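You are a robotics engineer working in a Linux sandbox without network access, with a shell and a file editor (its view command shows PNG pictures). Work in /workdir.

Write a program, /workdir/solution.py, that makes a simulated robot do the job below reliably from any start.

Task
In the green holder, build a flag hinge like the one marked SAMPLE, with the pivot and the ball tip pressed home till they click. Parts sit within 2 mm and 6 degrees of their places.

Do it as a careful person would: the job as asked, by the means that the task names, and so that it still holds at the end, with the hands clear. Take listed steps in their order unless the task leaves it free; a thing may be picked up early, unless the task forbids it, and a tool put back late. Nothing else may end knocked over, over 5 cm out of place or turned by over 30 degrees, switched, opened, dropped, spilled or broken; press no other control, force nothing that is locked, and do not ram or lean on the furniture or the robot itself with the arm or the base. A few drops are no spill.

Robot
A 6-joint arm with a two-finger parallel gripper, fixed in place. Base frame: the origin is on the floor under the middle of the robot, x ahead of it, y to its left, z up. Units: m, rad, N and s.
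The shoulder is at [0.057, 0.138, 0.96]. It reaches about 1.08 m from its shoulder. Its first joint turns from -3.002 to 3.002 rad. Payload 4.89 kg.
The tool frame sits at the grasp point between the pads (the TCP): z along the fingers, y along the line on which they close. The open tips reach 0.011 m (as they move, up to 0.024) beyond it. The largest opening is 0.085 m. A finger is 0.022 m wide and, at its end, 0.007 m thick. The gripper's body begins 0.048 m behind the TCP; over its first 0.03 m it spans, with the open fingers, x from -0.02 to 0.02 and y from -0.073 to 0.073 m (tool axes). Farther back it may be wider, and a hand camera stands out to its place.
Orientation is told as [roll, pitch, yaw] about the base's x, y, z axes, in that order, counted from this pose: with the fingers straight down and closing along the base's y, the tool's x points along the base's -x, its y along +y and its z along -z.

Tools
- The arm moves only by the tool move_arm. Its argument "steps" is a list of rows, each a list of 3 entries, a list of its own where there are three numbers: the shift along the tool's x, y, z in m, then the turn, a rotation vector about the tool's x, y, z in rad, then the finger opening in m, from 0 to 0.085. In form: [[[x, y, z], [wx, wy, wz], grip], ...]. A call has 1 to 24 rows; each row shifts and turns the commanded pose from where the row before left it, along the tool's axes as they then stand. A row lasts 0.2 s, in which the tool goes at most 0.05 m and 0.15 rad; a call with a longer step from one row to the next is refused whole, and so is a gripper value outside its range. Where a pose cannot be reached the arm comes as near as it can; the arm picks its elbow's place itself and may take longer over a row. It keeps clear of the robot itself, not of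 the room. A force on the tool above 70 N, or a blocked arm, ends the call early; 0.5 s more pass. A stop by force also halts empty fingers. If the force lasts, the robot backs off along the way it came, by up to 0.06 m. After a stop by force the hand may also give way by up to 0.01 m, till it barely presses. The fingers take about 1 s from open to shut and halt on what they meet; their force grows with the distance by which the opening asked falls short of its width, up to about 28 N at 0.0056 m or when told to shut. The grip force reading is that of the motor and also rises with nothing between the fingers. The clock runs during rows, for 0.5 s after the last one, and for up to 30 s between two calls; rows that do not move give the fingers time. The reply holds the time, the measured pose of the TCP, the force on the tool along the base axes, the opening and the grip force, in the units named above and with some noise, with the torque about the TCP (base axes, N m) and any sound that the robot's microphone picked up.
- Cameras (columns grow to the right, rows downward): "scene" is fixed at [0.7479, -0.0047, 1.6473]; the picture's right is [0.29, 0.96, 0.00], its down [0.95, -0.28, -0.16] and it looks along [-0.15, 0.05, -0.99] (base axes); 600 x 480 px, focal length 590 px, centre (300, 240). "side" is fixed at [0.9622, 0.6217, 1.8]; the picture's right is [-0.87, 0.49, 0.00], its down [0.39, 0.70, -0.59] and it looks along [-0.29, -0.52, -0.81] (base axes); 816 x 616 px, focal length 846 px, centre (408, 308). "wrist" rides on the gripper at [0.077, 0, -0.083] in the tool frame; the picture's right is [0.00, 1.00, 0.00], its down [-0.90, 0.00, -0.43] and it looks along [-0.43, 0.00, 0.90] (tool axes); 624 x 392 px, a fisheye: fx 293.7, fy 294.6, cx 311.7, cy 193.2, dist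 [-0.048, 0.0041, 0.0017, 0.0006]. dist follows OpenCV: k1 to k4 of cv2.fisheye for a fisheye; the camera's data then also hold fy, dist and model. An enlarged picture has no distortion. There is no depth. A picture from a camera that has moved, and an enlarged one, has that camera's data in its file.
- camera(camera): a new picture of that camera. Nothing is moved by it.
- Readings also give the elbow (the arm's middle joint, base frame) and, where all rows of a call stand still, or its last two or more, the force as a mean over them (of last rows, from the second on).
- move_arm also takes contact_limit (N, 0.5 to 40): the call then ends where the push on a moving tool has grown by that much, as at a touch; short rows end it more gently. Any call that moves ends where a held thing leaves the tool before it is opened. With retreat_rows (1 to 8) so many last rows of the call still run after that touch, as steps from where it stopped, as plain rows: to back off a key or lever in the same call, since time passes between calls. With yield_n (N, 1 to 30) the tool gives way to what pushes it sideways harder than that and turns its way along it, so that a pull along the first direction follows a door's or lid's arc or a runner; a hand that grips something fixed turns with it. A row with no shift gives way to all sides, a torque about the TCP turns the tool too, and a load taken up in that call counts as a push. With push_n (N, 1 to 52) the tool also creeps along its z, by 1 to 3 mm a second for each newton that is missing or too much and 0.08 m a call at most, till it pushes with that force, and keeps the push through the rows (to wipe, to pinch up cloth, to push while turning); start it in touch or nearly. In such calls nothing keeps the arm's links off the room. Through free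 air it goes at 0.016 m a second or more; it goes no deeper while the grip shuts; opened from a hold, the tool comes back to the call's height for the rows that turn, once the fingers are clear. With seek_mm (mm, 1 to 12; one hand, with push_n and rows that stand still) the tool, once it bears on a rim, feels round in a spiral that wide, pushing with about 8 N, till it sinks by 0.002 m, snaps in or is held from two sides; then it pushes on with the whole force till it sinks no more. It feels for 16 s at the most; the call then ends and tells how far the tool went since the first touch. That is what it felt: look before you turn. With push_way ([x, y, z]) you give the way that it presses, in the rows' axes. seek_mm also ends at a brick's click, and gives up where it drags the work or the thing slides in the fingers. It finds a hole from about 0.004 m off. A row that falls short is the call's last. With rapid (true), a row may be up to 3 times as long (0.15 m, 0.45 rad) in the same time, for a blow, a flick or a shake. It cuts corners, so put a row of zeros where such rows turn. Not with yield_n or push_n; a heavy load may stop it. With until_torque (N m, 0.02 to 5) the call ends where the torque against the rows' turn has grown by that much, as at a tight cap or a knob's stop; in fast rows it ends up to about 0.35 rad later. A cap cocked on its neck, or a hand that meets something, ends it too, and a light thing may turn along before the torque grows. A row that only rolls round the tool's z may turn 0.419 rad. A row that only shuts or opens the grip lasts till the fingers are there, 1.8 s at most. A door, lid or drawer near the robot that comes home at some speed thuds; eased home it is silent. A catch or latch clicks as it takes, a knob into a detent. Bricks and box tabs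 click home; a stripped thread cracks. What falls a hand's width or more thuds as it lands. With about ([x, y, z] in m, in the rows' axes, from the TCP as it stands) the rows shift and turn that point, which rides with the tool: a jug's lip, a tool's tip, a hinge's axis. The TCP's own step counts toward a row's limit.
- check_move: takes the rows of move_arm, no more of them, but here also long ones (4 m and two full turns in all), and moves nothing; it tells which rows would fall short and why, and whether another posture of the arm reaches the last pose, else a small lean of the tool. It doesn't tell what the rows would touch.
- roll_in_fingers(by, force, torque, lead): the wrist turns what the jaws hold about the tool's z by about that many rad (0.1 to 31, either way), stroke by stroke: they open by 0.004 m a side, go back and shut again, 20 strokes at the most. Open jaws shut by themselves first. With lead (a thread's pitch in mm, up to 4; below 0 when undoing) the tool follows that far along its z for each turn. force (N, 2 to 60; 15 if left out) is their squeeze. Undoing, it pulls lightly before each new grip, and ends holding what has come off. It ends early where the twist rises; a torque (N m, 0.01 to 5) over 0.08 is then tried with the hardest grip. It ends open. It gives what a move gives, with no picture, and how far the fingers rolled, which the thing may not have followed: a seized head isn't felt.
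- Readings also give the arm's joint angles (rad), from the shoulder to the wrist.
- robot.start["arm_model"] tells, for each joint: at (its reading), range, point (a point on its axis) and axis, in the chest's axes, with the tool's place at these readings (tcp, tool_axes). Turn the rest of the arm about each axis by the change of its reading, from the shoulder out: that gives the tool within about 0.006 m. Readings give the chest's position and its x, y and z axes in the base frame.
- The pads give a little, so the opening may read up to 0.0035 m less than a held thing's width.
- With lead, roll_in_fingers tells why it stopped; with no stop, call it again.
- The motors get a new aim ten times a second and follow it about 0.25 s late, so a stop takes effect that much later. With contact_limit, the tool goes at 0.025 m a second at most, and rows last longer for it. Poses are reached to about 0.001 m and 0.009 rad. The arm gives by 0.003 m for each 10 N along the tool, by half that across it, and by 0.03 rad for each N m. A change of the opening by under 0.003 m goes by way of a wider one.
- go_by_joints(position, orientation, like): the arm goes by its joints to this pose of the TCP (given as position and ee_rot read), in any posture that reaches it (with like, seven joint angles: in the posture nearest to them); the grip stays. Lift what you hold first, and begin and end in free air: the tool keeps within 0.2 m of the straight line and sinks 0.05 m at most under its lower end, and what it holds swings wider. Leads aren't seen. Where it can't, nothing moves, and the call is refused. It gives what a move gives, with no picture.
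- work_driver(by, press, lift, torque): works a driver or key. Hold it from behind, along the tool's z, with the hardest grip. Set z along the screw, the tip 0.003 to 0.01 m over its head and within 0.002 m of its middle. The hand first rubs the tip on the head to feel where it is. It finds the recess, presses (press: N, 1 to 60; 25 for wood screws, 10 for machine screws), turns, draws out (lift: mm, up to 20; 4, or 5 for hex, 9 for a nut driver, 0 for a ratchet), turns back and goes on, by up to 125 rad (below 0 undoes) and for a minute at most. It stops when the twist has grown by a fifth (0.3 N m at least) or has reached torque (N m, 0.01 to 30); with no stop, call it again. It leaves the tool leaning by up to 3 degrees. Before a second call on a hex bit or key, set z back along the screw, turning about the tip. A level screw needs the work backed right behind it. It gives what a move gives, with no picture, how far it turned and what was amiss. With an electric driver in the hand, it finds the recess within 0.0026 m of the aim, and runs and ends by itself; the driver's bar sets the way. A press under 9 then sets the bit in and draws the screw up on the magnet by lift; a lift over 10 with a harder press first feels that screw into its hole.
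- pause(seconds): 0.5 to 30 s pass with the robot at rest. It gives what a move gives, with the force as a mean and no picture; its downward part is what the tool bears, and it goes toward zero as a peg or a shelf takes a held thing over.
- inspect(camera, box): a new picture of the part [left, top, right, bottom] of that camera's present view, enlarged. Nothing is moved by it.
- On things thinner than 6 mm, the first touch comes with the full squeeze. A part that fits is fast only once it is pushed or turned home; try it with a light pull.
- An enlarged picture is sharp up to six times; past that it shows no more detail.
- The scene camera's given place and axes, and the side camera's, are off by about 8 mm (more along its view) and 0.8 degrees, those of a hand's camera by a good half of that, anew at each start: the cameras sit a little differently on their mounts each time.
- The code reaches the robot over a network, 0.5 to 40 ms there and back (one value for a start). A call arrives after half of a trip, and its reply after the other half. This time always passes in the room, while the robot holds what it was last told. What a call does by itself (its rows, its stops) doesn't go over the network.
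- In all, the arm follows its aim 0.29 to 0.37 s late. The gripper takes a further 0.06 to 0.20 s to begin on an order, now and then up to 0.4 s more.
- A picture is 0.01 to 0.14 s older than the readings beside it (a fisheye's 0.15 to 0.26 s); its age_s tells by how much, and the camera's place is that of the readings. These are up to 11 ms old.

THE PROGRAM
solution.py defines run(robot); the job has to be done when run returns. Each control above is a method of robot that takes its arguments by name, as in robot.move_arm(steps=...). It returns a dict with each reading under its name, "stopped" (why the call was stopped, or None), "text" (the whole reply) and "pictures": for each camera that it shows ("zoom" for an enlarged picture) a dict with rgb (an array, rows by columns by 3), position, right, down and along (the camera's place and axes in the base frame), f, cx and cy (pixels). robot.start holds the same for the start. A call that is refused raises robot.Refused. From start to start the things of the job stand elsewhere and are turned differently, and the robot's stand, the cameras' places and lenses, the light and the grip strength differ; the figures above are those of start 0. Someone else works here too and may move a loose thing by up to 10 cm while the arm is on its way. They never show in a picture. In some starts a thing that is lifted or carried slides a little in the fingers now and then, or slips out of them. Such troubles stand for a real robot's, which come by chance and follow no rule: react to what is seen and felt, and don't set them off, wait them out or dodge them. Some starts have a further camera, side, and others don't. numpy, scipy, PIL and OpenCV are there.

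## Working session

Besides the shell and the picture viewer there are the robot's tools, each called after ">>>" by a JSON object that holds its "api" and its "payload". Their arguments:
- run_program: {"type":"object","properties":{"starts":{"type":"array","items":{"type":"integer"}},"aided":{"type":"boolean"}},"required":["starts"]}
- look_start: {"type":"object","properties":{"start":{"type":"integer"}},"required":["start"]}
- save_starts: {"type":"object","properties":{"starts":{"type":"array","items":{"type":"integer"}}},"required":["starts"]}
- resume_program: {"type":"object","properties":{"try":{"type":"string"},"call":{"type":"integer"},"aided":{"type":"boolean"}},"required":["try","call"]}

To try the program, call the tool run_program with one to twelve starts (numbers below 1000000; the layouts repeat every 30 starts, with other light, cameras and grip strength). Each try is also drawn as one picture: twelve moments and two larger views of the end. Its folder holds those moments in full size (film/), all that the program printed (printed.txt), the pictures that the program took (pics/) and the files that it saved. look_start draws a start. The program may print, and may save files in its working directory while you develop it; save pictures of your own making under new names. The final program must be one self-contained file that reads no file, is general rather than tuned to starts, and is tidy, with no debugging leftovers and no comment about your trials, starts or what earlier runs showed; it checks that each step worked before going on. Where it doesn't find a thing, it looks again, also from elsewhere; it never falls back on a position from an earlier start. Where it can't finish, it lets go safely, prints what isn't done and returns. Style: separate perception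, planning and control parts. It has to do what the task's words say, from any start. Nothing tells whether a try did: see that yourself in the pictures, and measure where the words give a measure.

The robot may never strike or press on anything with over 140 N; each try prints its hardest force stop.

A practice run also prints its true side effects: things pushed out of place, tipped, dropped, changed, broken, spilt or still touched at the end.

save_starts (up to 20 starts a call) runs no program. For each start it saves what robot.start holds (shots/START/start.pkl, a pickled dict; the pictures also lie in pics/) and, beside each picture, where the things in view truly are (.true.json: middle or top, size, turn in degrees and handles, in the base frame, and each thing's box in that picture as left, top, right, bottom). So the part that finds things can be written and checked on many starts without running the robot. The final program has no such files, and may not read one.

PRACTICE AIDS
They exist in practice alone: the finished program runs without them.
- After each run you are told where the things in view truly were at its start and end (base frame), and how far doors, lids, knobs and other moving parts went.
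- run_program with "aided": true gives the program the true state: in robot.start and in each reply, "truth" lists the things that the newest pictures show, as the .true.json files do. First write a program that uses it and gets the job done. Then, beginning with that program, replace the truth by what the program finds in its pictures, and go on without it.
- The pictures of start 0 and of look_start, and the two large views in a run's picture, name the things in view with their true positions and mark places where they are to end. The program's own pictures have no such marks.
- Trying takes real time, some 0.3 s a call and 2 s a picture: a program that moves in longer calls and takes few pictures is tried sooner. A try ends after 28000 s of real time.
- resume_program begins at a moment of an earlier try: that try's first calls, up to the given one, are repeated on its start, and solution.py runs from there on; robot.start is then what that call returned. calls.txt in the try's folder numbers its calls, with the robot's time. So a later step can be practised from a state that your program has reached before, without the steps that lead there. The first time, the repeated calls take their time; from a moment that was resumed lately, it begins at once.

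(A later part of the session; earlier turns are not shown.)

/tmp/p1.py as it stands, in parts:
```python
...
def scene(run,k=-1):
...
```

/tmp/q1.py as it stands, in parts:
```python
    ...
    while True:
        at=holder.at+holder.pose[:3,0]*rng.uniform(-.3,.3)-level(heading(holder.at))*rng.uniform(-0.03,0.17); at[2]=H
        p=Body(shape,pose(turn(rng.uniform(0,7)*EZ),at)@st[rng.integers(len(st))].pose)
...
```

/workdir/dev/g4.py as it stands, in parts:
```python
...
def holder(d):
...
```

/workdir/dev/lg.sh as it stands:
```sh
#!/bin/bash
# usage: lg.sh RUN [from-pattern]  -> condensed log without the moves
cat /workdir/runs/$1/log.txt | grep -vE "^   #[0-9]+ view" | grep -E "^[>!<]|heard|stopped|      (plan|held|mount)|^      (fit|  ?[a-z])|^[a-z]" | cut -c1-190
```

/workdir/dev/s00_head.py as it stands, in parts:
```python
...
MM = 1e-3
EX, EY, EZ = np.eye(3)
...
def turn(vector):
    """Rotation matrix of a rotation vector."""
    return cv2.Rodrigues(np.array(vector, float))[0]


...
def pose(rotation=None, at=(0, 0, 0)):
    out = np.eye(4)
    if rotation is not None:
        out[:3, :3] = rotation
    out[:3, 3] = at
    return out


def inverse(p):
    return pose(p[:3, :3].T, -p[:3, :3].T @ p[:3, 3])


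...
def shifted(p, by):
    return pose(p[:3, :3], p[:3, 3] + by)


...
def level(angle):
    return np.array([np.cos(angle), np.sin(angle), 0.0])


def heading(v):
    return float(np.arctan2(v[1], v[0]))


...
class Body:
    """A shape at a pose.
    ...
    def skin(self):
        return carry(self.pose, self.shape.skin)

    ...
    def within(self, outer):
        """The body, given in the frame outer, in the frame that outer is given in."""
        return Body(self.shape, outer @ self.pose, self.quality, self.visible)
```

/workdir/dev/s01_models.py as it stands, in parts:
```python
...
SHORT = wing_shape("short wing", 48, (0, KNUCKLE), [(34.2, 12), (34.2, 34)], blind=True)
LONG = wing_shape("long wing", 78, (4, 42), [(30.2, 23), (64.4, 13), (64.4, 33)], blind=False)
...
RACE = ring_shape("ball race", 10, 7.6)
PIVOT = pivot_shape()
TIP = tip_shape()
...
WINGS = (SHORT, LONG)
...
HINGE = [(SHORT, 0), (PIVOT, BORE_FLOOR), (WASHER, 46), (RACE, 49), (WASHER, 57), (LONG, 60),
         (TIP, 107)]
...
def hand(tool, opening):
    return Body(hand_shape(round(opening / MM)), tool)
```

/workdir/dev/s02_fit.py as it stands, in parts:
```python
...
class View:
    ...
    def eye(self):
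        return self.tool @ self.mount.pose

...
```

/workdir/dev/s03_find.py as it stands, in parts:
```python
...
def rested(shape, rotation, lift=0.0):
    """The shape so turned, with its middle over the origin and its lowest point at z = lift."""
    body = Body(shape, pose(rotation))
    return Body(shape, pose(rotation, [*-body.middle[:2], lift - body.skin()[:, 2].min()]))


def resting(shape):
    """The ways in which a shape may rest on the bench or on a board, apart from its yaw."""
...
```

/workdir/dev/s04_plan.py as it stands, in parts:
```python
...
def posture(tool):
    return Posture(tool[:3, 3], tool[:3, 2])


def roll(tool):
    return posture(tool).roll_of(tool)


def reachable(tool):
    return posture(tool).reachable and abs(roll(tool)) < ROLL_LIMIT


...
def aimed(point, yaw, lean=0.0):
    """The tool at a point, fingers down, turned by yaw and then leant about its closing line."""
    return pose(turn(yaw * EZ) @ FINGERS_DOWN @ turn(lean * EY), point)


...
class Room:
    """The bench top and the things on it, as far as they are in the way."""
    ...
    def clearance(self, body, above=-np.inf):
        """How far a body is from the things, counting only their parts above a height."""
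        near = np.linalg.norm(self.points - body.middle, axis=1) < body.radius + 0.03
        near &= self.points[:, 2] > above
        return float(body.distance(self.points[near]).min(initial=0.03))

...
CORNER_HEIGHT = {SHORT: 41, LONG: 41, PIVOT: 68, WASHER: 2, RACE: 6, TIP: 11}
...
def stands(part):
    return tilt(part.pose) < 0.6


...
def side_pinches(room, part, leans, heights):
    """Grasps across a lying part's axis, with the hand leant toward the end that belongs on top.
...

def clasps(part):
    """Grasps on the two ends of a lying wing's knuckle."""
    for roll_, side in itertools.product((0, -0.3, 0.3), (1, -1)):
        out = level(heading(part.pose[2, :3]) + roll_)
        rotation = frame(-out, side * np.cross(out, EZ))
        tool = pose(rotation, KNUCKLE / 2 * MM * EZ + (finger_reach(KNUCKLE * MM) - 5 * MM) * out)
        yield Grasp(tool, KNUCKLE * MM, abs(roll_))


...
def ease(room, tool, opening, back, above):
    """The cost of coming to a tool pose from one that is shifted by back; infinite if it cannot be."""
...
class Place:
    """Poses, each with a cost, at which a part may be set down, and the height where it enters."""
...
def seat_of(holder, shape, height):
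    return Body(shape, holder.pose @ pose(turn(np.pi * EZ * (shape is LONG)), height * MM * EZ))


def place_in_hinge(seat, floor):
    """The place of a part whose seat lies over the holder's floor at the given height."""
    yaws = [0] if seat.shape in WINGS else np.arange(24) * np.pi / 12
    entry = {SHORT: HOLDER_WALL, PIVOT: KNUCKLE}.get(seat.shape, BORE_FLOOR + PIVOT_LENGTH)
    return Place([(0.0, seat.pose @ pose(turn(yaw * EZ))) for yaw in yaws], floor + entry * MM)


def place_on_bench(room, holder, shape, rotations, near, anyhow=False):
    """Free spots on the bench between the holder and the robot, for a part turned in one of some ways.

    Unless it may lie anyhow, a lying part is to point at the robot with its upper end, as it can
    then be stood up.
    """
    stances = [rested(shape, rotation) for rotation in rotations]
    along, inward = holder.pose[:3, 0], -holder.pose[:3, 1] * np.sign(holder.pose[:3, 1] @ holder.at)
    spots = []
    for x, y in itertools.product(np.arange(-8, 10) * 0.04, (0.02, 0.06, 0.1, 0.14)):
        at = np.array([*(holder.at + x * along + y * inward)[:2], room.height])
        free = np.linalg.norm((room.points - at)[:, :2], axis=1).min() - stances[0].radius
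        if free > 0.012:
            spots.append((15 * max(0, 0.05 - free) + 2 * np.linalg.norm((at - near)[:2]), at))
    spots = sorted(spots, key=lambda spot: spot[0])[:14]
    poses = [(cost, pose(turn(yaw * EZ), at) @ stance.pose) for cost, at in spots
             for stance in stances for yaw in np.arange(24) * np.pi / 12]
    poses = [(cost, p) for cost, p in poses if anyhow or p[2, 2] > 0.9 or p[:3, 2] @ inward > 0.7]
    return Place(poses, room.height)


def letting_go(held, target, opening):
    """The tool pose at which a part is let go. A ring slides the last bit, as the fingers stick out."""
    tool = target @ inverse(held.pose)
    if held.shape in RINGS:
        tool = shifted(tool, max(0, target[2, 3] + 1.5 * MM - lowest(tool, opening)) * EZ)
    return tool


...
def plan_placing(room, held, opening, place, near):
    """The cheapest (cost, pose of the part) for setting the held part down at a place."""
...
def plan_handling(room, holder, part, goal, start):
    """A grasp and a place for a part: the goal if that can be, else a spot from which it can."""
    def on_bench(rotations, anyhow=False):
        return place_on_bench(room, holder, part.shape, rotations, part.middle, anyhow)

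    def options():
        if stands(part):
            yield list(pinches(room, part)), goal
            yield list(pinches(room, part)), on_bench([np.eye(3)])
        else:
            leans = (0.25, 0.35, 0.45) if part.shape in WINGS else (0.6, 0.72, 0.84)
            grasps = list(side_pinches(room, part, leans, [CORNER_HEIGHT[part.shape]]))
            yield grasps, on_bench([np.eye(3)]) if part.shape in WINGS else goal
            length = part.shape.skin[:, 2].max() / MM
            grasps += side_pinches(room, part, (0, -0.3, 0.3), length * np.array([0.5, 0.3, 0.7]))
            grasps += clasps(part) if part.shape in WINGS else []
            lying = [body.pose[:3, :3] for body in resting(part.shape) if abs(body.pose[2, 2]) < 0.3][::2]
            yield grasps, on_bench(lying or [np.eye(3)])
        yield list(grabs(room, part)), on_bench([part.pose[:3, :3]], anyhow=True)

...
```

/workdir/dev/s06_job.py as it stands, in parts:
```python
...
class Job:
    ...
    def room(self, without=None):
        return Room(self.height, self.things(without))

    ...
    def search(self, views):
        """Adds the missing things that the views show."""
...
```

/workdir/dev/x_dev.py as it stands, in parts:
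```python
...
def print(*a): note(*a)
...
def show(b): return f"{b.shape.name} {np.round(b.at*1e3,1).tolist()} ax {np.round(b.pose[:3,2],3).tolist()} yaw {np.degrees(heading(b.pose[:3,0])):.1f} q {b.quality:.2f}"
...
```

```bash
cd /workdir/dev; python - <<'E'
s=open('s04_plan.py').read()
a=s.index("def place_on_bench"); b=s.index("def letting_go")
s=s[:a]+'''def place_on_bench(room, holder, shape, rotations, near, anyhow=False):
    """Free spots on the bench between the holder and the robot, for a part turned in one of some ways.

    Unless it may lie anyhow, a lying part is to lie so that it is within easy reach for standing it up.
    """
    def is_handy(tool):
        arm = posture(tool)
        return arm.slack > 0.04 and abs(arm.sideways) < 0.7 and reachable(tool)

    stances = [rested(shape, rotation) for rotation in rotations]
    along, inward = holder.pose[:3, 0], -holder.pose[:3, 1] * np.sign(holder.pose[:3, 1] @ holder.at)
    spots, poses = [], []
    for x, y in itertools.product(np.arange(-8, 10) * 0.04, (0.02, 0.06, 0.1, 0.14)):
        at = np.array([*(holder.at + x * along + y * inward)[:2], room.height])
        free = np.linalg.norm((room.points - at)[:, :2], axis=1).min() - stances[0].radius
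        if free > 0.012:
            spots.append((15 * max(0, 0.05 - free) + 2 * np.linalg.norm((at - near)[:2]), at))
    spots = sorted(spots, key=lambda spot: spot[0])[:14]
    for stance in stances:
        raising = [] if anyhow or stands(stance) else raising_grasps(Room(0.0, []), stance)[::3]
        for (cost, at), yaw in itertools.product(spots, np.arange(24) * np.pi / 12):
            target = pose(turn(yaw * EZ), at) @ stance.pose
            if not raising or any(is_handy(target @ grasp.tool) for grasp in raising):
                poses.append((cost, target))
    return Place(poses, room.height)


'''+s[b:]
s=s.replace('''def clasps(part):''','''def raising_grasps(room, part):
    """Grasps on a lying part that leave the hand above the bench once the part is stood up."""
    leans = (0.25, 0.35, 0.45) if part.shape in WINGS else (0.6, 0.72, 0.84)
    return list(side_pinches(room, part, leans, [CORNER_HEIGHT[part.shape]]))


def clasps(part):''')
s=s.replace('''            leans = (0.25, 0.35, 0.45) if part.shape in WINGS else (0.6, 0.72, 0.84)
            grasps = list(side_pinches(room, part, leans, [CORNER_HEIGHT[part.shape]]))
            yield grasps, on_bench([np.eye(3)]) if''','''            grasps = raising_grasps(room, part)
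            yield grasps, on_bench([np.eye(3)]) if''')
open('s04_plan.py','w').write(s)
E
cat > /tmp/q3.py <<'E'
exec(open('/workdir/dev/lib.py').read())
for shape in (SHORT,LONG,PIVOT,TIP,RACE):
    for b in [b for b in resting(shape) if abs(b.pose[2,2])<0.3][::2]:
        t=time.time(); G=raising_grasps(Room(0.0,[]),b); print(shape.name,len(G),round(time.time()-t,2),[np.round((b.pose@g.tool)[:3,2],2).tolist()+[round(roll(pose(None,[.8,0,.75])@b.pose@g.tool),1)] for g in G[::3]][:12])
E
cd /tmp; export OMP_NUM_THREADS=1; python /tmp/q3.py; sed -i 's/rng.uniform(-0.03,0.17)/rng.uniform(-0.05,0.15)/' /tmp/q1.py;  (timeout 520 python /tmp/q1.py 2 40 > /tmp/q_b.txt 2>&1 &) ; timeout 520 python /tmp/q1.py 1 40 >/tmp/q_a.txt; cat /tmp/q_a.txt /tmp/q_b.txt | grep -E "lie|NO|LOOP|R|rror"; cat /tmp/q_a.txt /tmp/q_b.txt | wc -l
```

```text
short wing 30 2.72 [[0.19, 0.25, -0.95, -1.9], [0.19, 0.34, -0.92, 1.2], [0.24, 0.25, -0.94, -1.9], [0.23, 0.34, -0.91, 1.2], [0.29, 0.25, -0.93, -1.9], [0.28, 0.34, -0.9, 1.2], [0.33, 0.25, -0.91, -1.9], [0.32, 0.34, -0.88, 1.2], [0.38, 0.25, -0.89, -1.9], [0.37, 0.34, -0.87, 1.2]]
short wing 30 2.84 [[0.38, -0.25, -0.89, 1.5], [0.37, -0.34, -0.87, -1.6], [0.33, -0.25, -0.91, 1.5], [0.32, -0.34, -0.88, -1.6], [0.29, -0.25, -0.93, 1.5], [0.28, -0.34, -0.9, -1.6], [0.24, -0.25, -0.94, 1.5], [0.23, -0.34, -0.91, -1.6], [0.19, -0.25, -0.95, 1.5], [0.19, -0.34, -0.92, -1.6]]
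long wing 18 2.83 [[0.29, 0.25, -0.93, -1.9], [0.28, 0.34, -0.9, 1.2], [0.33, 0.25, -0.91, -1.9], [0.32, 0.34, -0.88, 1.2], [0.38, 0.25, -0.89, -1.9], [0.37, 0.34, -0.87, 1.2]]
pivot 18 0.55 [[-0.0, 0.56, -0.83, -2.0], [-0.0, 0.66, -0.75, 1.0], [-0.16, 0.56, -0.81, -2.0], [-0.15, 0.66, -0.74, 1.1], [0.16, 0.56, -0.81, -2.1], [0.15, 0.66, -0.74, 1.0]]
ball tip 16 0.34 [[-0.0, 0.64, -0.77, -2.1], [-0.0, 0.72, -0.69, 1.0], [-0.16, 0.63, -0.76, -2.0], [-0.15, 0.72, -0.68, 1.1], [0.16, 0.63, -0.76, 1.1], [0.13, 0.8, -0.59, 0.8]]
ball race 18 0.13 [[-0.0, 0.56, -0.83, -2.0], [-0.0, 0.66, -0.75, 1.1], [-0.16, 0.56, -0.81, -2.0], [-0.15, 0.66, -0.74, 1.1], [0.16, 0.56, -0.81, -2.1], [0.15, 0.66, -0.74, 1.0]]
023_start61 short wing [0.85 0.31] 94 ['lie(0.00,0.00)', 'up(-0.50,0.87)', 'goal(-0.00,0.00)'] 25
023_start60 ball tip [0.9  0.23] 13 ['lie(-0.17,0.01)', 'goal(-0.53,0.54)'] 5
023_start71 short wing [0.87 0.21] -13 ['lie(-0.00,-0.00)', 'lie(-0.00,-0.00)', 'lie(-0.00,-0.00)', 'lie(-0.00,-0.00)', 'LOOP'] 60
023_start72 ball tip [0.4  0.58] -124 ['lie(-0.09,-0.04)', 'goal(0.53,0.71)'] 7
023_start74 ball tip [0.77 0.17] -173 ['lie(0.00,0.06)', 'goal(-0.25,0.68)'] 6
023_start71 short wing [ 0.87 -0.35] -79 ['lie(-0.00,-0.00)', 'up(0.50,0.80)', 'goal(-0.00,0.00)'] 18
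023_start74 ball tip [ 0.92 -0.19] 39 ['lie(0.18,0.19)', 'goal(-0.48,0.50)'] 8
023_start72 long wing [0.56 0.51] 15 ['lie(-0.00,-0.00)', 'lie(-0.00,-0.00)', 'lie(-0.00,-0.00)', 'lie(-0.00,-0.00)', 'LOOP'] 55
023_start71 long wing [ 0.91 -0.32] -25 ['lie(-0.00,-0.00)', 'up(0.44,0.84)', 'goal(-0.00,0.00)'] 13
023_start61 short wing [0.84 0.04] 112 ['lie(0.00,0.00)', 'up(-0.34,0.84)', 'goal(0.00,0.00)'] 28
023_start60 short wing [0.82 0.26] 31 ['lie(0.00,0.00)', 'up(0.32,0.87)', 'goal(-0.00,0.00)'] 19
023_start71 long wing [0.9  0.11] -117 ['lie(-0.00,0.00)', 'up(-0.62,-0.04)', 'goal(-0.00,0.00)'] 18
023_start65 long wing [0.87 0.12] 100 ['lie(0.00,0.00)', 'up(-0.42,0.66)', 'goal(-0.00,0.00)'] 17
023_start71 long wing [0.85 0.2 ] 40 ['lie(0.20,0.23)', 'lie(-0.00,-0.00)', 'lie(-0.00,-0.00)', 'lie(-0.00,-0.00)', 'LOOP'] 48
023_start81 long wing [0.76 0.34] 56 ['lie(-0.00,-0.00)', 'up(0.08,0.87)', 'goal(-0.00,0.00)'] 16
023_start61 short wing [0.96 0.21] 39 ['lie(-0.25,0.29)', 'up(-0.43,0.90)', 'goal(-0.10,0.15)'] 20
80
```

```bash
cat > /tmp/q2.py <<'E'
import sys
run,shape,x,y,hd=sys.argv[1:]
sys.argv=['',0,'0']
exec(open('/tmp/q1.py').read())
shape={'L':LONG,'S':SHORT}[shape]
B=[b for b in scene(run,0) if b.shape is not shape]; holder=B[0]; H=holder.at[2]-0.008
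st=[b for b in resting(shape) if abs(b.pose[2,2])<0.3][::2]
for s0 in st:
  part=Body(shape,pose(turn((np.radians(float(hd))-heading(s0.pose[:3,2]))*EZ),[float(x),float(y),H])@s0.pose)
  seat=seat_of(holder,shape,dict(HINGE)[shape]); goal=place_in_hinge(seat,holder.at[2])
  start=aimed(0.75*level(heading(holder.at))+(H+0.38)*EZ,heading(holder.at))
  for step in range(2):
    room=Room(H,B); print(show(part), np.round(part.middle,3),np.degrees(heading(part.pose[:3,2])))
    G=raising_grasps(room,part)
    pl=place_on_bench(room,holder,shape,[np.eye(3)],part.middle)
    print(len(G),sum(reachable(part.pose@g.tool) for g in G),sum(reachable(part.pose@g.tool) and reachable(shifted(part.pose@g.tool,.05*EZ)) for g in G))
    E=[g for g in G if np.isfinite(ease(room,part.pose@g.tool,g.opening,-0.06*(part.pose@g.tool)[:3,2],part.skin()[:,2].min()+MM))]
    print(len(E), [(round(roll(part.pose@g.tool),1),round(plan_placing(room,Body(shape,inverse(g.tool)),g.opening,pl,part.pose@g.tool)[0],2)) for g in E[:30]])
    print(sorted({(round(float(c),2),*np.round(p[:2,3],2).tolist()) for c,p in pl.poses[::24]}))
    g,place=plan_handling(room,holder,part,goal,start)
    T=part.pose@g.tool; held=part.within(inverse(T))
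    c,target=plan_placing(room,held,g.width+0.01,place,T); part=Body(shape,target)
    if stands(part): break
E
cd /tmp; export OMP_NUM_THREADS=1; (python /tmp/q2.py 023_start71 S 0.87 0.21 -13 > /tmp/q_b.txt 2>&1 &); python /tmp/q2.py 023_start72 L 0.56 0.51 15;  python /tmp/q2.py 023_start71 L 0.85 0.2 40; cat /tmp/q_b.txt
```

```text
Traceback (most recent call last):
  File "/tmp/q2.py", line 6, in <module>
    B=[b for b in scene(run,0) if b.shape is not shape]; holder=B[0]; H=holder.at[2]-0.008
                  ~~~~~^^^^^^^
  File "<string>", line 5, in scene
FileNotFoundError: [Errno 2] No such file or directory: '/workdir/runs/<function run at 0x7fc65be63ba0>/log.txt'Traceback (most recent call last):
  File "/tmp/q2.py", line 6, in <module>
    B=[b for b in scene(run,0) if b.shape is not shape]; holder=B[0]; H=holder.at[2]-0.008
                  ~~~~~^^^^^^^
  File "<string>", line 5, in scene
FileNotFoundError: [Errno 2] No such file or directory: '/workdir/runs/<function run at 0x7fb8a7517ba0>/log.txt'
Traceback (most recent call last):
  File "/tmp/q2.py", line 6, in <module>
    B=[b for b in scene(run,0) if b.shape is not shape]; holder=B[0]; H=holder.at[2]-0.008
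                  ~~~~~^^^^^^^
  File "<string>", line 5, in scene
FileNotFoundError: [Errno 2] No such file or directory: '/workdir/runs/<function run at 0x7f353734bba0>/log.txt'
```

```bash
cd /tmp; sed -i 's/^run,shape,x,y,hd=/rn,shp,x,y,hd=/; s/}\[shape\]/}[shp]/; s/scene(run,0)/scene(rn,0)/' q2.py; export OMP_NUM_THREADS=1; (python /tmp/q2.py 023_start71 S 0.87 0.21 -13 > /tmp/q_b.txt 2>&1 &); python /tmp/q2.py 023_start72 L 0.56 0.51 15;  python /tmp/q2.py 023_start71 L 0.85 0.2 40; cat /tmp/q_b.txt
```

```text
long wing [546.54 471.38 759.61] axis [0.966 0.259 0.   ] yaw 105.0 q 0.00 [0.56  0.51  0.756] 14.999999999999993
18 9 9
9 [(0.1, inf), (0.1, inf), (0.0, inf), (0.1, inf), (0.0, inf), (-0.0, inf), (0.0, inf), (-0.0, inf), (-0.1, inf)]
[(0.1, 0.5, 0.47), (0.12, 0.47, 0.5), (0.18, 0.44, 0.47), (0.18, 0.47, 0.44), (0.2, 0.5, 0.41), (0.22, 0.41, 0.5), (0.24, 0.41, 0.55), (0.25, 0.53, 0.38), (0.27, 0.44, 0.53), (0.28, 0.39, 0.53), (0.31, 0.56, 0.36), (0.32, 0.39, 0.58), (0.35, 0.36, 0.55), (0.35, 0.41, 0.61)]
long wing [520.15 431.15 759.61] axis [0.966 0.259 0.   ] yaw 105.0 q 0.00 [0.534 0.47  0.756] 14.999999999999993
18 9 9
9 [(0.1, inf), (0.0, inf), (-0.0, inf), (0.0, inf), (-0.0, inf), (-0.0, inf), (-0.0, inf), (-0.0, inf), (-0.1, inf)]
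[(0.0, 0.5, 0.47), (0.08, 0.47, 0.44), (0.09, 0.47, 0.5), (0.11, 0.44, 0.47), (0.11, 0.5, 0.41), (0.18, 0.41, 0.5), (0.18, 0.53, 0.38), (0.24, 0.41, 0.55), (0.25, 0.39, 0.53), (0.25, 0.56, 0.36), (0.26, 0.44, 0.53), (0.3, 0.53, 0.44), (0.32, 0.39, 0.58), (0.33, 0.58, 0.33)]
long wing [854.12 159.31 759.91] axis [0.766 0.643 0.   ] yaw 130.0 q 0.00 [0.85  0.2   0.756] 40.00000000000001
18 0 0
0 []
[(0.39, 0.81, 0.25), (0.53, 0.77, 0.25), (0.59, 0.69, -0.07), (0.68, 0.73, 0.25), (0.8, 0.69, 0.25), (0.89, 0.69, -0.03), (0.91, 0.73, -0.07), (0.95, 0.73, -0.03), (0.99, 0.73, -0.11), (1.13, 0.69, -0.11), (1.25, 0.77, -0.43), (1.25, 0.81, -0.43), (1.26, 0.73, -0.43), (1.28, 0.69, -0.43)]
long wing [799.46 247.01 759.91] axis [ 0.707 -0.707  0.   ] yaw 45.0 q 0.00 [0.84  0.255 0.756] -45.00000000000001
0 0 0
0 []
[(0.28, 0.81, 0.25), (0.46, 0.77, 0.25), (0.63, 0.73, 0.25), (0.68, 0.69, -0.07), (0.75, 0.69, 0.25), (0.98, 0.69, -0.03), (1.01, 0.73, -0.07), (1.05, 0.73, -0.03), (1.09, 0.73, -0.11), (1.22, 0.69, -0.11), (1.36, 0.77, -0.43), (1.36, 0.81, -0.43), (1.37, 0.73, -0.43), (1.38, 0.69, -0.43)]
short wing [843.37 196.92 759.85] axis [ 0.974 -0.225  0.   ] yaw 77.0 q 0.00 [0.87  0.21  0.757] -13.00000000000001
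30 10 10
7 [(0.2, inf), (0.1, inf), (0.1, inf), (0.1, inf), (0.0, inf), (0.1, inf), (0.0, inf)]
[(0.2, 0.82, 0.25), (0.36, 0.78, 0.25), (0.52, 0.74, 0.25), (0.64, 0.7, 0.25), (0.95, 0.7, -0.03), (1.19, 0.7, -0.15), (1.19, 0.7, -0.11), (1.27, 0.7, -0.39), (1.27, 0.82, -0.43), (1.28, 0.78, -0.43), (1.29, 0.74, -0.43), (1.31, 0.7, -0.43), (1.4, 0.7, -0.19), (1.48, 0.82, -0.39)]
short wing [810.13 257.68 759.85] axis [ 0.707 -0.707  0.   ] yaw 45.0 q 0.00 [0.84  0.255 0.757] -45.00000000000001
0 0 0
0 []
[(0.09, 0.82, 0.25), (0.27, 0.78, 0.25), (0.44, 0.74, 0.25), (0.56, 0.7, 0.25), (1.0, 0.7, -0.03), (1.25, 0.7, -0.11), (1.26, 0.7, -0.15), (1.34, 0.7, -0.39), (1.36, 0.78, -0.43), (1.36, 0.82, -0.43), (1.37, 0.74, -0.43), (1.38, 0.7, -0.43), (1.46, 0.7, -0.19), (1.55, 0.7, -0.23)]
short wing [851.8  233.43 759.85] axis [ 0.974 -0.225  0.   ] yaw -103.0 q 0.00 [0.87  0.21  0.757] -13.000000000000002
30 0 0
0 []
[(0.2, 0.82, 0.25), (0.36, 0.78, 0.25), (0.52, 0.74, 0.25), (0.64, 0.7, 0.25), (0.95, 0.7, -0.03), (1.19, 0.7, -0.15), (1.19, 0.7, -0.11), (1.27, 0.7, -0.39), (1.27, 0.82, -0.43), (1.28, 0.78, -0.43), (1.29, 0.74, -0.43), (1.31, 0.7, -0.43), (1.4, 0.7, -0.19), (1.48, 0.82, -0.39)]
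short wing [810.36 259.39 759.85] axis [0.866 0.5   0.   ] yaw -60.0 q 0.00 [0.84  0.255 0.757] 30.00000000000001
30 11 9
6 [(-0.1, inf), (-0.1, inf), (-0.2, inf), (-0.2, inf), (2.9, np.float64(1.33)), (-0.2, inf)]
[(0.09, 0.82, 0.25), (0.27, 0.78, 0.25), (0.44, 0.74, 0.25), (0.56, 0.7, 0.25), (1.0, 0.7, -0.03), (1.25, 0.7, -0.11), (1.26, 0.7, -0.15), (1.34, 0.7, -0.39), (1.36, 0.78, -0.43), (1.36, 0.82, -0.43), (1.37, 0.74, -0.43), (1.38, 0.7, -0.43), (1.46, 0.7, -0.19), (1.55, 0.7, -0.23)]
```

```bash
cd /workdir/dev; python - <<'E'
s=open('s04_plan.py').read()
s=s.replace('''    Unless it may lie anyhow, a lying part is to lie so that it is within easy reach for standing it up.
    """
    def is_handy(tool):
        arm = posture(tool)
        return arm.slack > 0.04 and abs(arm.sideways) < 0.7 and reachable(tool)
''','''    Unless it may lie anyhow, a lying part is to lie so that it is easy to stand up from there.
    """
    def is_handy(tool, opening):
        arm = posture(tool)
        return (arm.reachable and arm.slack > 0.04 and abs(arm.sideways) < 0.65 and abs(roll(tool)) < 2.7
                and room.clearance(hand(tool, opening)) > 0.01)
''')
s=s.replace('''        raising = [] if anyhow or stands(stance) else raising_grasps(Room(0.0, []), stance)[::3]
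''','''        raising = [] if anyhow or stands(stance) else raising_grasps(Room(0.0, []), stance)
        raising = [grasp for grasp in raising if grasp.tool[2, 0] > 0][::2]     # with the camera on top
''')
s=s.replace("any(is_handy(target @ grasp.tool) for grasp in raising)","any(is_handy(target @ grasp.tool, grasp.opening) for grasp in raising)")
open('s04_plan.py','w').write(s)
E
cd /tmp; export OMP_NUM_THREADS=1;  (timeout 560 python /tmp/q1.py 2 40 > /tmp/q_b.txt 2>&1 &) ; timeout 560 python /tmp/q1.py 1 40 >/tmp/q_a.txt; cat /tmp/q_a.txt /tmp/q_b.txt | grep -E "lie|NO|LOOP|R|rror"; cat /tmp/q_a.txt /tmp/q_b.txt | wc -l
```

```text
023_start61 short wing [0.85 0.31] 94 ['lie(0.00,0.00)', 'up(-0.50,0.87)', 'goal(-0.00,0.00)'] 25
023_start60 ball tip [0.9  0.23] 13 ['lie(-0.19,0.01)', 'goal(0.53,0.73)'] 5
023_start71 short wing [0.87 0.21] -13 ['lie(-0.00,-0.00)', 'up(0.36,0.83)', 'goal(-0.00,0.00)'] 26
023_start72 ball tip [0.4  0.58] -124 ['lie(-0.13,-0.04)', 'goal(0.51,0.72)'] 6
023_start74 ball tip [0.77 0.17] -173 ['lie(0.00,0.06)', 'goal(-0.25,0.68)'] 5
023_start71 short wing [ 0.87 -0.35] -79 ['lie(-0.00,-0.00)', 'up(0.50,0.80)', 'goal(-0.00,0.00)'] 20
023_start74 ball tip [ 0.92 -0.19] 39 ['lie(0.18,0.19)', 'goal(-0.48,0.50)'] 7
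023_start72 long wing [0.56 0.51] 15 ['lie(-0.00,-0.00)', 'up(-0.68,0.50)', 'goal(-0.00,0.00)'] 21
023_start71 long wing [ 0.91 -0.32] -25 ['lie(-0.00,-0.00)', 'up(0.44,0.84)', 'goal(-0.00,0.00)'] 17
023_start61 short wing [0.84 0.04] 112 ['lie(0.00,0.00)', 'up(-0.34,0.84)', 'goal(0.00,0.00)'] 18
023_start60 short wing [0.82 0.26] 31 ['lie(0.00,0.00)', 'up(0.25,0.87)', 'goal(-0.00,0.00)'] 16
023_start71 long wing [0.9  0.11] -117 ['lie(-0.00,0.00)', 'up(-0.62,-0.04)', 'goal(-0.00,0.00)'] 18
023_start65 long wing [0.87 0.12] 100 ['lie(0.00,0.00)', 'up(-0.42,0.66)', 'goal(-0.00,0.00)'] 16
023_start71 long wing [0.85 0.2 ] 40 ['lie(-0.28,0.22)', 'up(-0.43,0.85)', 'goal(-0.00,0.00)'] 17
023_start81 long wing [0.76 0.34] 56 ['lie(-0.00,-0.00)', 'up(0.08,0.87)', 'goal(-0.00,0.00)'] 15
023_start61 short wing [0.96 0.21] 39 ['lie(-0.25,0.29)', 'up(-0.43,0.90)', 'goal(-0.10,0.15)'] 21
79
```

```bash
cd /workdir; cat dev/s02_fit.py | sed -n 1,282p
```

```text
# ======================================================================================
# Perception: pictures, and fitting shapes to their edges
# ======================================================================================

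NOMINAL_MOUNT = pose(frame([-0.4303, 0, 0.9027], EY), [0.0769, 0, -0.0829])
BINS = 8                # number of edge directions that are told apart
PICTURE_JITTER = 0.12 * MM


class Mount:
    """The wrist camera's pose in the tool frame; all its pictures share one."""

    def __init__(self):
        self.pose = NOMINAL_MOUNT.copy()


def gradients(rgb, blur):
    """Colour structure tensor (xx, xy, yy) and the strength that counts as an edge."""
    smooth = cv2.GaussianBlur(rgb.astype(np.float32), (0, 0), blur)
    gx, gy = (cv2.Sobel(smooth, cv2.CV_32F, *d, scale=0.125) for d in ((1, 0), (0, 1)))
    tensor = np.dstack([(gx * gx).mean(2), (gx * gy).mean(2), (gy * gy).mean(2)])
    strength = np.sqrt(tensor[::3, ::3, 0] + tensor[::3, ::3, 2])
    return tensor, max(1.3, 2.2 * float(np.median(strength[strength > 0.01])))


def edge_maps(rgb, tolerance, valid=None):
    """For each edge direction, how near each pixel is to such an edge (0 to 255)."""
    tensor, floor = gradients(rgb, 0.8)
    xx, xy, yy = cv2.split(tensor)
    strength = np.sqrt(xx + yy)
    angle = 0.5 * np.arctan2(2 * xy, xx - yy)
    steps = [(16 * strength * f(angle)).astype(np.int16) for f in (np.cos, np.sin)]
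    ridge = cv2.Canny(*steps, 16 * floor, 16 * floor, L2gradient=True) > 0
    ridge &= strength > 1.5 * cv2.GaussianBlur(strength, (0, 0), 4) - 6
    if valid is not None:
        ridge &= valid
    maps = np.zeros((BINS, *ridge.shape), np.uint8)
    for k in range(BINS):
        along = ridge & (np.abs(np.cos(angle - k * np.pi / BINS)) > np.cos(0.85 * np.pi / BINS))
        for edges, worth in ((along, 150), (along & (strength > 2.5 * floor), 255)):
            away = cv2.distanceTransform((~edges).astype(np.uint8), cv2.DIST_L2, 3)
            near = worth * np.clip(1 - (np.minimum(away, tolerance) / tolerance) ** 2, 0, 1)
            maps[k] = np.maximum(maps[k], near.astype(np.uint8))
    return maps


def direction_bin(normals):
    return np.round(np.arctan2(normals[:, 1], normals[:, 0]) * BINS / np.pi).astype(int) % BINS


class View:
    """An undistorted picture from the wrist camera."""

    def __init__(self, picture, tool, opening, mount):
        self.rgb, self.f = picture["rgb"], picture["f"]
        self.centre = np.array([picture["cx"], picture["cy"]]) - 0.5
        self.size = np.array(self.rgb.shape[1::-1])
        self.tool, self.opening, self.mount = tool, opening, mount
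        self.hand = hand(tool, opening)
        self.tensor, self.floor = gradients(self.rgb, 0.9)
        self._maps = {}

    @property
    def eye(self):
        return self.tool @ self.mount.pose

    def project(self, points):
        local = carry(inverse(self.eye), points)
        return self.f * local[..., :2] / np.maximum(local[..., 2:], 1e-3) + self.centre

    def inside(self, pixels, margin=2):
        return ((pixels > margin) & (pixels < self.size - 1 - margin)).all(axis=-1)

    def scale(self, point):
        """Pixels per metre at a point."""
        return self.f / max(carry(inverse(self.eye), point)[2], 1e-3)

    def unhidden(self, points, others):
        eye = self.eye[:3, 3]
        seen = np.ones(len(points), bool)
        for other in (self.hand, *others):
            back = inverse(other.pose)
            shrink = -0.2 * MM if other is self.hand else 0.6 * MM
            seen &= ~other.shape.hides(carry(back, points), carry(back, eye), shrink)
        return seen

    def outline(self, body, others=()):
        """The body's visible edge points (own frame), their pixels and their picture normals."""
        eye = carry(inverse(body.pose), self.eye[:3, 3])
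        points, tangents = body.shape.outline(eye)
        world = carry(body.pose, points)
        pixels = self.project(world)
        step = self.project(world + MM * tangents @ body.pose[:3, :3].T) - pixels
        keep = self.inside(pixels) & (np.linalg.norm(step, axis=1) > 0.2 * MM * self.scale(body.at))
        keep[keep] = ~body.shape.hides(points[keep], eye, 1.1 * MM)
        keep[keep] = self.unhidden(world[keep], others)
        return points[keep], pixels[keep], unit(step[keep])[:, ::-1] * [-1, 1]

    def edges_across(self, pixels, normals, reach):
        """Offsets and weights of the three best edges along each normal, within reach pixels."""
        steps = np.arange(-int(reach) - 1, int(reach) + 2)
        grid = (pixels[:, None] + steps[:, None] * normals[:, None]).astype(np.float32)
        xx, xy, yy = cv2.split(cv2.remap(self.tensor, grid, None, cv2.INTER_LINEAR))
        nx, ny = normals[:, :1], normals[:, 1:]
        across = nx * nx * xx + 2 * nx * ny * xy + ny * ny * yy
        strength = np.sqrt(np.maximum(across - 3 * (xx + yy - across), 0))
        before, here, after = strength[:, :-2], strength[:, 1:-1], strength[:, 2:]
        peak = (here >= before) & (here > after) & (here > self.floor)
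        offset = steps[1:-1] + 0.5 * (before - after) / np.minimum(before - 2 * here + after, -1e-6)
        weight = np.where(peak, np.minimum(here / (10 * self.floor), 1) ** 0.6, 0)
        best = np.argsort(-weight * np.exp(-(steps[1:-1] / reach) ** 2), axis=1)[:, :3]
        weight = np.take_along_axis(weight, best, 1)
        return np.where(weight > 0, np.take_along_axis(offset, best, 1), 0), weight

    def maps(self, point, tolerance):
        """Edge maps for things near a point, and the factor by which they are reduced."""
        scale = self.scale(point)
        factor = min(1.0, round(2.5 / (scale * MM), 1) or 0.1)
        key = factor, max(2, round(tolerance * scale * factor))
        if key not in self._maps:
            small = cv2.resize(self.rgb, None, fx=factor, fy=factor, interpolation=cv2.INTER_AREA)
            self._maps[key] = edge_maps(small, key[1])
        return self._maps[key], factor

    def colours(self, points, others=()):
        """The colours at those of the points that are in view."""
        pixels = self.project(points)
        pixels = np.round(pixels[self.inside(pixels) & self.unhidden(points, others)]).astype(int)
        return self.rgb[pixels[:, 1], pixels[:, 0]].astype(float)


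def shift_scores(views, body, shifts, others=(), tolerance=1.2 * MM):
    """For each shift of the body, the share of its outline that falls on edges; and its length."""
    total, visible = np.zeros(len(shifts)), 0
    for view in views:
        points, _, normals = view.outline(body, others)
        if len(points) < 8:
            continue
        pick = np.linspace(0, len(points) - 1, min(len(points), 140)).astype(int)
        maps, factor = view.maps(body.middle, tolerance)
        pixels = (view.project(carry(body.pose, points[pick]) + shifts[:, None]) + 0.5) * factor
        pixels = np.clip(pixels.astype(int), 0, np.array(maps.shape[:0:-1]) - 1)
        hits = maps[direction_bin(normals[pick]), pixels[..., 1], pixels[..., 0]]
        total += len(points) * hits.mean(axis=1) / 255
        visible += len(points)
    return total / max(visible, 1), visible


def lattice(spans, step, axes=np.eye(3)):
    """Shifts on a grid that runs from -span to span along each of the axes (columns)."""
    ticks = [np.arange(-int(span / step), int(span / step) + 1) * step for span in spans]
    return np.stack(np.meshgrid(*ticks), -1).reshape(-1, 3) @ axes.T


def best_shift(views, body, shifts, others=()):
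    scores, visible = shift_scores(views, body, shifts, others)
    best = int(np.argmax(scores - 2 * np.linalg.norm(shifts, axis=1)))
    return Body(body.shape, shifted(body.pose, shifts[best]), float(scores[best]), visible)


class Matches:
    """Edge points of a body in one view, with the picture's edges near them."""

    def __init__(self, view, body, reach, others=()):
        self.view = view
        self.points, self.pixels, self.normals = view.outline(body, others)
        self.scale = view.scale(body.middle)
        self.reach = max(2.5, reach * self.scale)
        self.offsets = self.weights = np.zeros((0, 3))
        if len(self.points):
            self.offsets, self.weights = view.edges_across(self.pixels, self.normals, self.reach)

    def pull(self, where, jitter, sharpness):
        """Residuals (pixels), their weights, and their gradients by the points' places."""
        eye = self.view.eye
        world = carry(where, self.points)
        local = carry(inverse(eye), world)
        moved = self.view.project(world) + jitter * self.scale - self.pixels
        misses = (moved * self.normals).sum(axis=1)[:, None] - self.offsets
        spread = max(0.6, self.reach / sharpness)
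        belief = self.weights * np.exp(-0.5 * (misses / spread) ** 2)
        total = belief.sum(axis=1) + 1e-12
        residuals = (belief * misses).sum(axis=1) / total
        weights = total / (total + 0.15) / (4 * spread ** 2)
        depthwise = -(self.normals * local[:, :2]).sum(axis=1) / local[:, 2]
        slopes = np.column_stack([self.normals, depthwise]) * (self.view.f / local[:, 2:])
        return world, residuals, weights, slopes @ eye[:3, :3].T

    def support(self):
        """How many of the points have an edge right at them."""
        close = np.abs(self.offsets) < max(1.2, 0.3 * MM * self.scale)
        return float(np.minimum((self.weights * close).max(axis=1, initial=0) * 2.5, 1).sum())


class Doubt:
    """How far a body may be from its guessed pose: along and about three axes (columns).

    The axes meet at a point of the body (own frame), by default its middle.
    """

    def __init__(self, along, about, axes=np.eye(3), point=None):
        self.axes, self.point = axes, point
        self.weights = 1 / np.concatenate([np.broadcast_to(along, 3), np.broadcast_to(about, 3)]) ** 2

    def centre(self, body):
        return body.middle if self.point is None else carry(body.pose, self.point)


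def adjust(matches, body, guess, doubt, jitters, mount=None, sharpness=(2, 2.5, 3, 4, 5)):
    """Gauss-Newton steps on the body's pose, each picture's small jitter and perhaps the mount."""
    size = 12 + jitters.size
    prior = np.concatenate([doubt.weights, [(8 * MM) ** -2] * 3, [0.015 ** -2] * 3,
                            [PICTURE_JITTER ** -2] * jitters.size])
    for sharp in sharpness:
        middle = doubt.centre(body)
        state = np.zeros(size)
        state[:3] = (middle - doubt.centre(guess)) @ doubt.axes
        state[3:6] = turn_vector(body.pose[:3, :3] @ guess.pose[:3, :3].T) @ doubt.axes
        state[12:] = jitters.ravel()
        if mount:
            error = inverse(NOMINAL_MOUNT) @ mount.pose
            state[6:12] = [*error[:3, 3], *turn_vector(error[:3, :3])]
        normal, right = np.diag(prior), -prior * state
        for i, match in enumerate(matches):
            world, residuals, weights, slopes = match.pull(body.pose, jitters[i], sharp)
            jacobian = np.zeros((len(world), size))
            jacobian[:, :3] = slopes @ doubt.axes
            jacobian[:, 3:6] = np.cross(world - middle, slopes) @ doubt.axes
            jacobian[:, 12 + 2 * i:14 + 2 * i] = match.normals * match.scale
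            if mount:
                eye = match.view.eye
                jacobian[:, 6:9] = -slopes @ eye[:3, :3]
                jacobian[:, 9:12] = -np.cross(world - eye[:3, 3], slopes) @ eye[:3, :3]
            normal += jacobian.T @ (jacobian * weights[:, None])
            right -= jacobian.T @ (weights * residuals)
        step = np.linalg.solve(normal, right)
        rotation = turn(doubt.axes @ step[3:6])
        body = Body(body.shape, pose(rotation @ body.pose[:3, :3],
                                     middle + rotation @ (body.at - middle) + doubt.axes @ step[:3]))
        jitters += step[12:].reshape(-1, 2)
        if mount:
            mount.pose = mount.pose @ pose(turn(step[9:12]), step[6:9])
    return body


def rated(views, body, others=()):
    """The body with the quality that the views give it."""
    matches = [Matches(view, body, 0.5 * MM, others) for view in views]
    visible = max(sum(len(match.points) for match in matches), 30)
    return Body(body.shape, body.pose, sum(match.support() for match in matches) / visible, visible)


def fit(views, start, doubt, others=(), reaches=(2.0, 1.2, 0.7, 0.5), guess=None):
    """The pose near start at which the shape's outline lies best on the pictures' edges."""
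    body, jitters = start, np.zeros((len(views), 2))
    for reach in reaches:
        matches = [Matches(view, body, reach * MM, others) for view in views]
        body = adjust(matches, body, guess or start, doubt, jitters)
    return rated(views, body, others)


def calibrate(views, holders, mount):
    """Sets the mount from the holder as fitted in each view alone; returns the holder."""
    guess = Body(HOLDER, pose(turn(EZ * heading(holders[0].pose[:3, 0])), holders[0].at))
    points = HOLDER.skin[::40]
    pixels = [view.project(carry(holder.pose, points)) for view, holder in zip(views, holders)]

    def misses(x):
        mount.pose = NOMINAL_MOUNT @ pose(turn(x[3:6]), x[:3])
        world = carry(shifted(guess.pose @ pose(turn(EZ * x[9])), x[6:9]), points)
        return np.concatenate([(view.project(world) - seen).ravel() for view, seen in zip(views, pixels)]
                              + [x[:3] / (4 * MM), x[3:6] / 0.008])

    x = least_squares(misses, np.zeros(10)).x
    misses(x)
    holder = Body(HOLDER, shifted(guess.pose @ pose(turn(EZ * x[9])), x[6:9]))
    doubt, jitters = Doubt(20 * MM, (0.002, 0.002, 0.2)), np.zeros((len(views), 2))
    for reach in (1.2, 0.8, 0.6, 0.5):
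        matches = [Matches(view, holder, reach * MM) for view in views]
        holder = adjust(matches, holder, guess, doubt, jitters, mount)
    return rated(views, holder)
```

```bash
cd /workdir; dev/lg.sh 024_start66 | grep -vE "^       [a-z]" | sed -n 1,90p | cut -c1-170; grep -h "find_held" runs/0{19,20,23}*/log.txt | grep -oE "find_held \[[0-9]*\] +[a-z ]*|moved.*" | paste - - | awk -F'moved' '{print $1,$2}' | python -c "
import sys,re
R=[]
for l in sys.stdin:
    m=re.search(r'\] +([a-z ]+?)\s+(\[.*\]) (\d+)deg',l)
    if m: v=eval(m[2]); R.append((round(sum(x*x for x in v)**.5,1),m[1],m[3]))
print(len(R),sorted(R)[::-1][:25])"
```

```text
> take_bearings
> clear_hand
> find_holder
< find_holder 3s
> calibrate holder [806.4, 38.3, 765.4] ax [0.002, 0.002, 1.0] yaw -90.0 q 0.61
      mount [-5.28 -0.6   7.03] [-0.1   0.24 -0.03] holder [809.9, 34.7, 757.4] ax [0.001, 0.001, 1.0] yaw -90.0 q 0.75
< calibrate 5s
> take_stock
> search
< search 28s
< take_stock 29s
< take_bearings 37s
> add_next
> approach short wing [826.1, -306.1, 750.7] ax [0.008, 0.001, 1.0] yaw 20.4 q 0.80
      plan goal cost 0.00 snug False tool z [-0.01, -0.0, -1.0] y [-0.35, 0.94, 0.0] 0.4s
> stand_off short wing [826.1, -306.1, 750.7] ax [0.008, 0.001, 1.0] yaw 20.4 q 0.80
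> check_surroundings
> stand_off short wing [827.3, -306.0, 749.1] ax [0.0, -0.001, 1.0] yaw 20.5 q 0.80
< approach 7s
> pick_up short wing [827.3, -306.0, 749.8] ax [-0.003, -0.002, 1.0] yaw 20.4 q 0.80
> set_down
> line_up
> measure_held
< measure_held 4s
< line_up 5s
< set_down 5s
> release short wing [809.9, 34.7, 757.4] ax [0.001, 0.001, 1.0] yaw -90.0 q 0.00
> review
> count_in short wing [809.9, 34.7, 757.4] ax [0.001, 0.001, 1.0] yaw -90.0 q 0.00
< review 4s
< add_next 16s
> add_next
> approach pivot [889.3, 232.5, 761.0] ax [-0.009, 0.0, 1.0] yaw -91.4 q 0.76
      plan goal cost 0.00 snug False tool z [0.01, -0.0, -1.0] y [-0.85, 0.52, -0.01] 0.3s
> stand_off pivot [889.3, 232.5, 761.0] ax [-0.009, 0.0, 1.0] yaw -91.4 q 0.76
> check_surroundings
> stand_off pivot [890.1, 234.1, 759.2] ax [-0.003, -0.008, 1.0] yaw -91.4 q 0.76
< approach 6s
> pick_up pivot [890.1, 234.2, 760.1] ax [-0.005, -0.011, 1.0] yaw -92.6 q 0.76
> let_down
> release pivot [890.1, 235.4, 790.6] ax [-0.005, -0.011, 1.0] yaw -92.6 q 0.76
!! the pivot has slid in the fingers
> take_bearings
> clear_hand
> review
< review 8s
> take_stock
> search
< search 21s
< take_stock 22s
< take_bearings 30s
> add_next
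> approach pivot [888.7, 232.7, 760.6] ax [-0.004, 0.002, 1.0] yaw -91.2 q 0.71
      plan goal cost 0.00 snug False tool z [0.0, -0.0, -1.0] y [-0.24, 0.97, -0.0] 0.3s
> stand_off pivot [888.7, 232.7, 760.6] ax [-0.004, 0.002, 1.0] yaw -91.2 q 0.71
> check_surroundings
> stand_off pivot [888.6, 233.5, 759.2] ax [0.002, -0.0, 1.0] yaw -91.2 q 0.71
< approach 5s
> pick_up pivot [888.6, 233.3, 761.0] ax [-0.002, -0.002, 1.0] yaw -97.3 q 0.71
> set_down
> line_up
> measure_held
> let_down
> release pivot [807.9, 35.7, 789.2] ax [0.0, 0.001, 1.0] yaw -105.0 q 0.71
!! the pivot has slid in the fingers
> take_bearings
> clear_hand
> review
< review 9s
> take_stock
> search
> look_closer pivot [793.4, 23.9, 759.4] ax [0.0, 0.0, 1.0] yaw 0.0 q 0.18
< look_closer 8s
> look_closer pivot [793.4, 41.9, 759.4] ax [0.0, 0.0, 1.0] yaw 0.0 q 0.18
< look_closer 12s
< search 55s
> search
> look_closer pivot [567.4, 598.4, 754.4] ax [0.0, -1.0, 0.0] yaw 0.0 q 0.54
< look_closer 12s
> look_closer pivot [567.4, 570.4, 754.4] ax [0.0, -1.0, 0.0] yaw 0.0 q 0.54
< look_closer 9s
< search 44s
> search
> look_closer pivot [567.4, 184.4, 754.4] ax [0.0, -1.0, 0.0] yaw 0.0 q 0.46
< look_closer 13s
< search 38s
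< take_stock 141s
< take_bearings 150s
> add_next
> approach pivot [555.2, 118.7, 770.0] ax [0.001, 1.0, -0.001] yaw 179.9 q 0.54
255 [(31.6, 'pivot', '0'), (13.7, 'pivot', '10'), (4.6, 'washer', '0'), (3.8, 'short wing', '6'), (3.2, 'short wing', '5'), (3.0, 'washer', '1'), (2.6, 'long wing', '4'), (2.4, 'washer', '6'), (2.4, 'washer', '1'), (2.4, 'washer', '1'), (2.3, 'pivot', '2'), (2.3, 'ball tip', '1'), (2.3, 'ball race', '1'), (2.3, 'ball race', '1'), (2.2, 'pivot', '2'), (2.1, 'washer', '1'), (2.1, 'short wing', '4'), (2.1, 'pivot', '1'), (2.1, 'ball race', '2'), (2.1, 'ball race', '2'), (2.0, 'pivot', '1'), (1.9, 'washer', '1'), (1.9, 'pivot', '1'), (1.9, 'ball race', '1'), (1.8, 'short wing', '3')]
```

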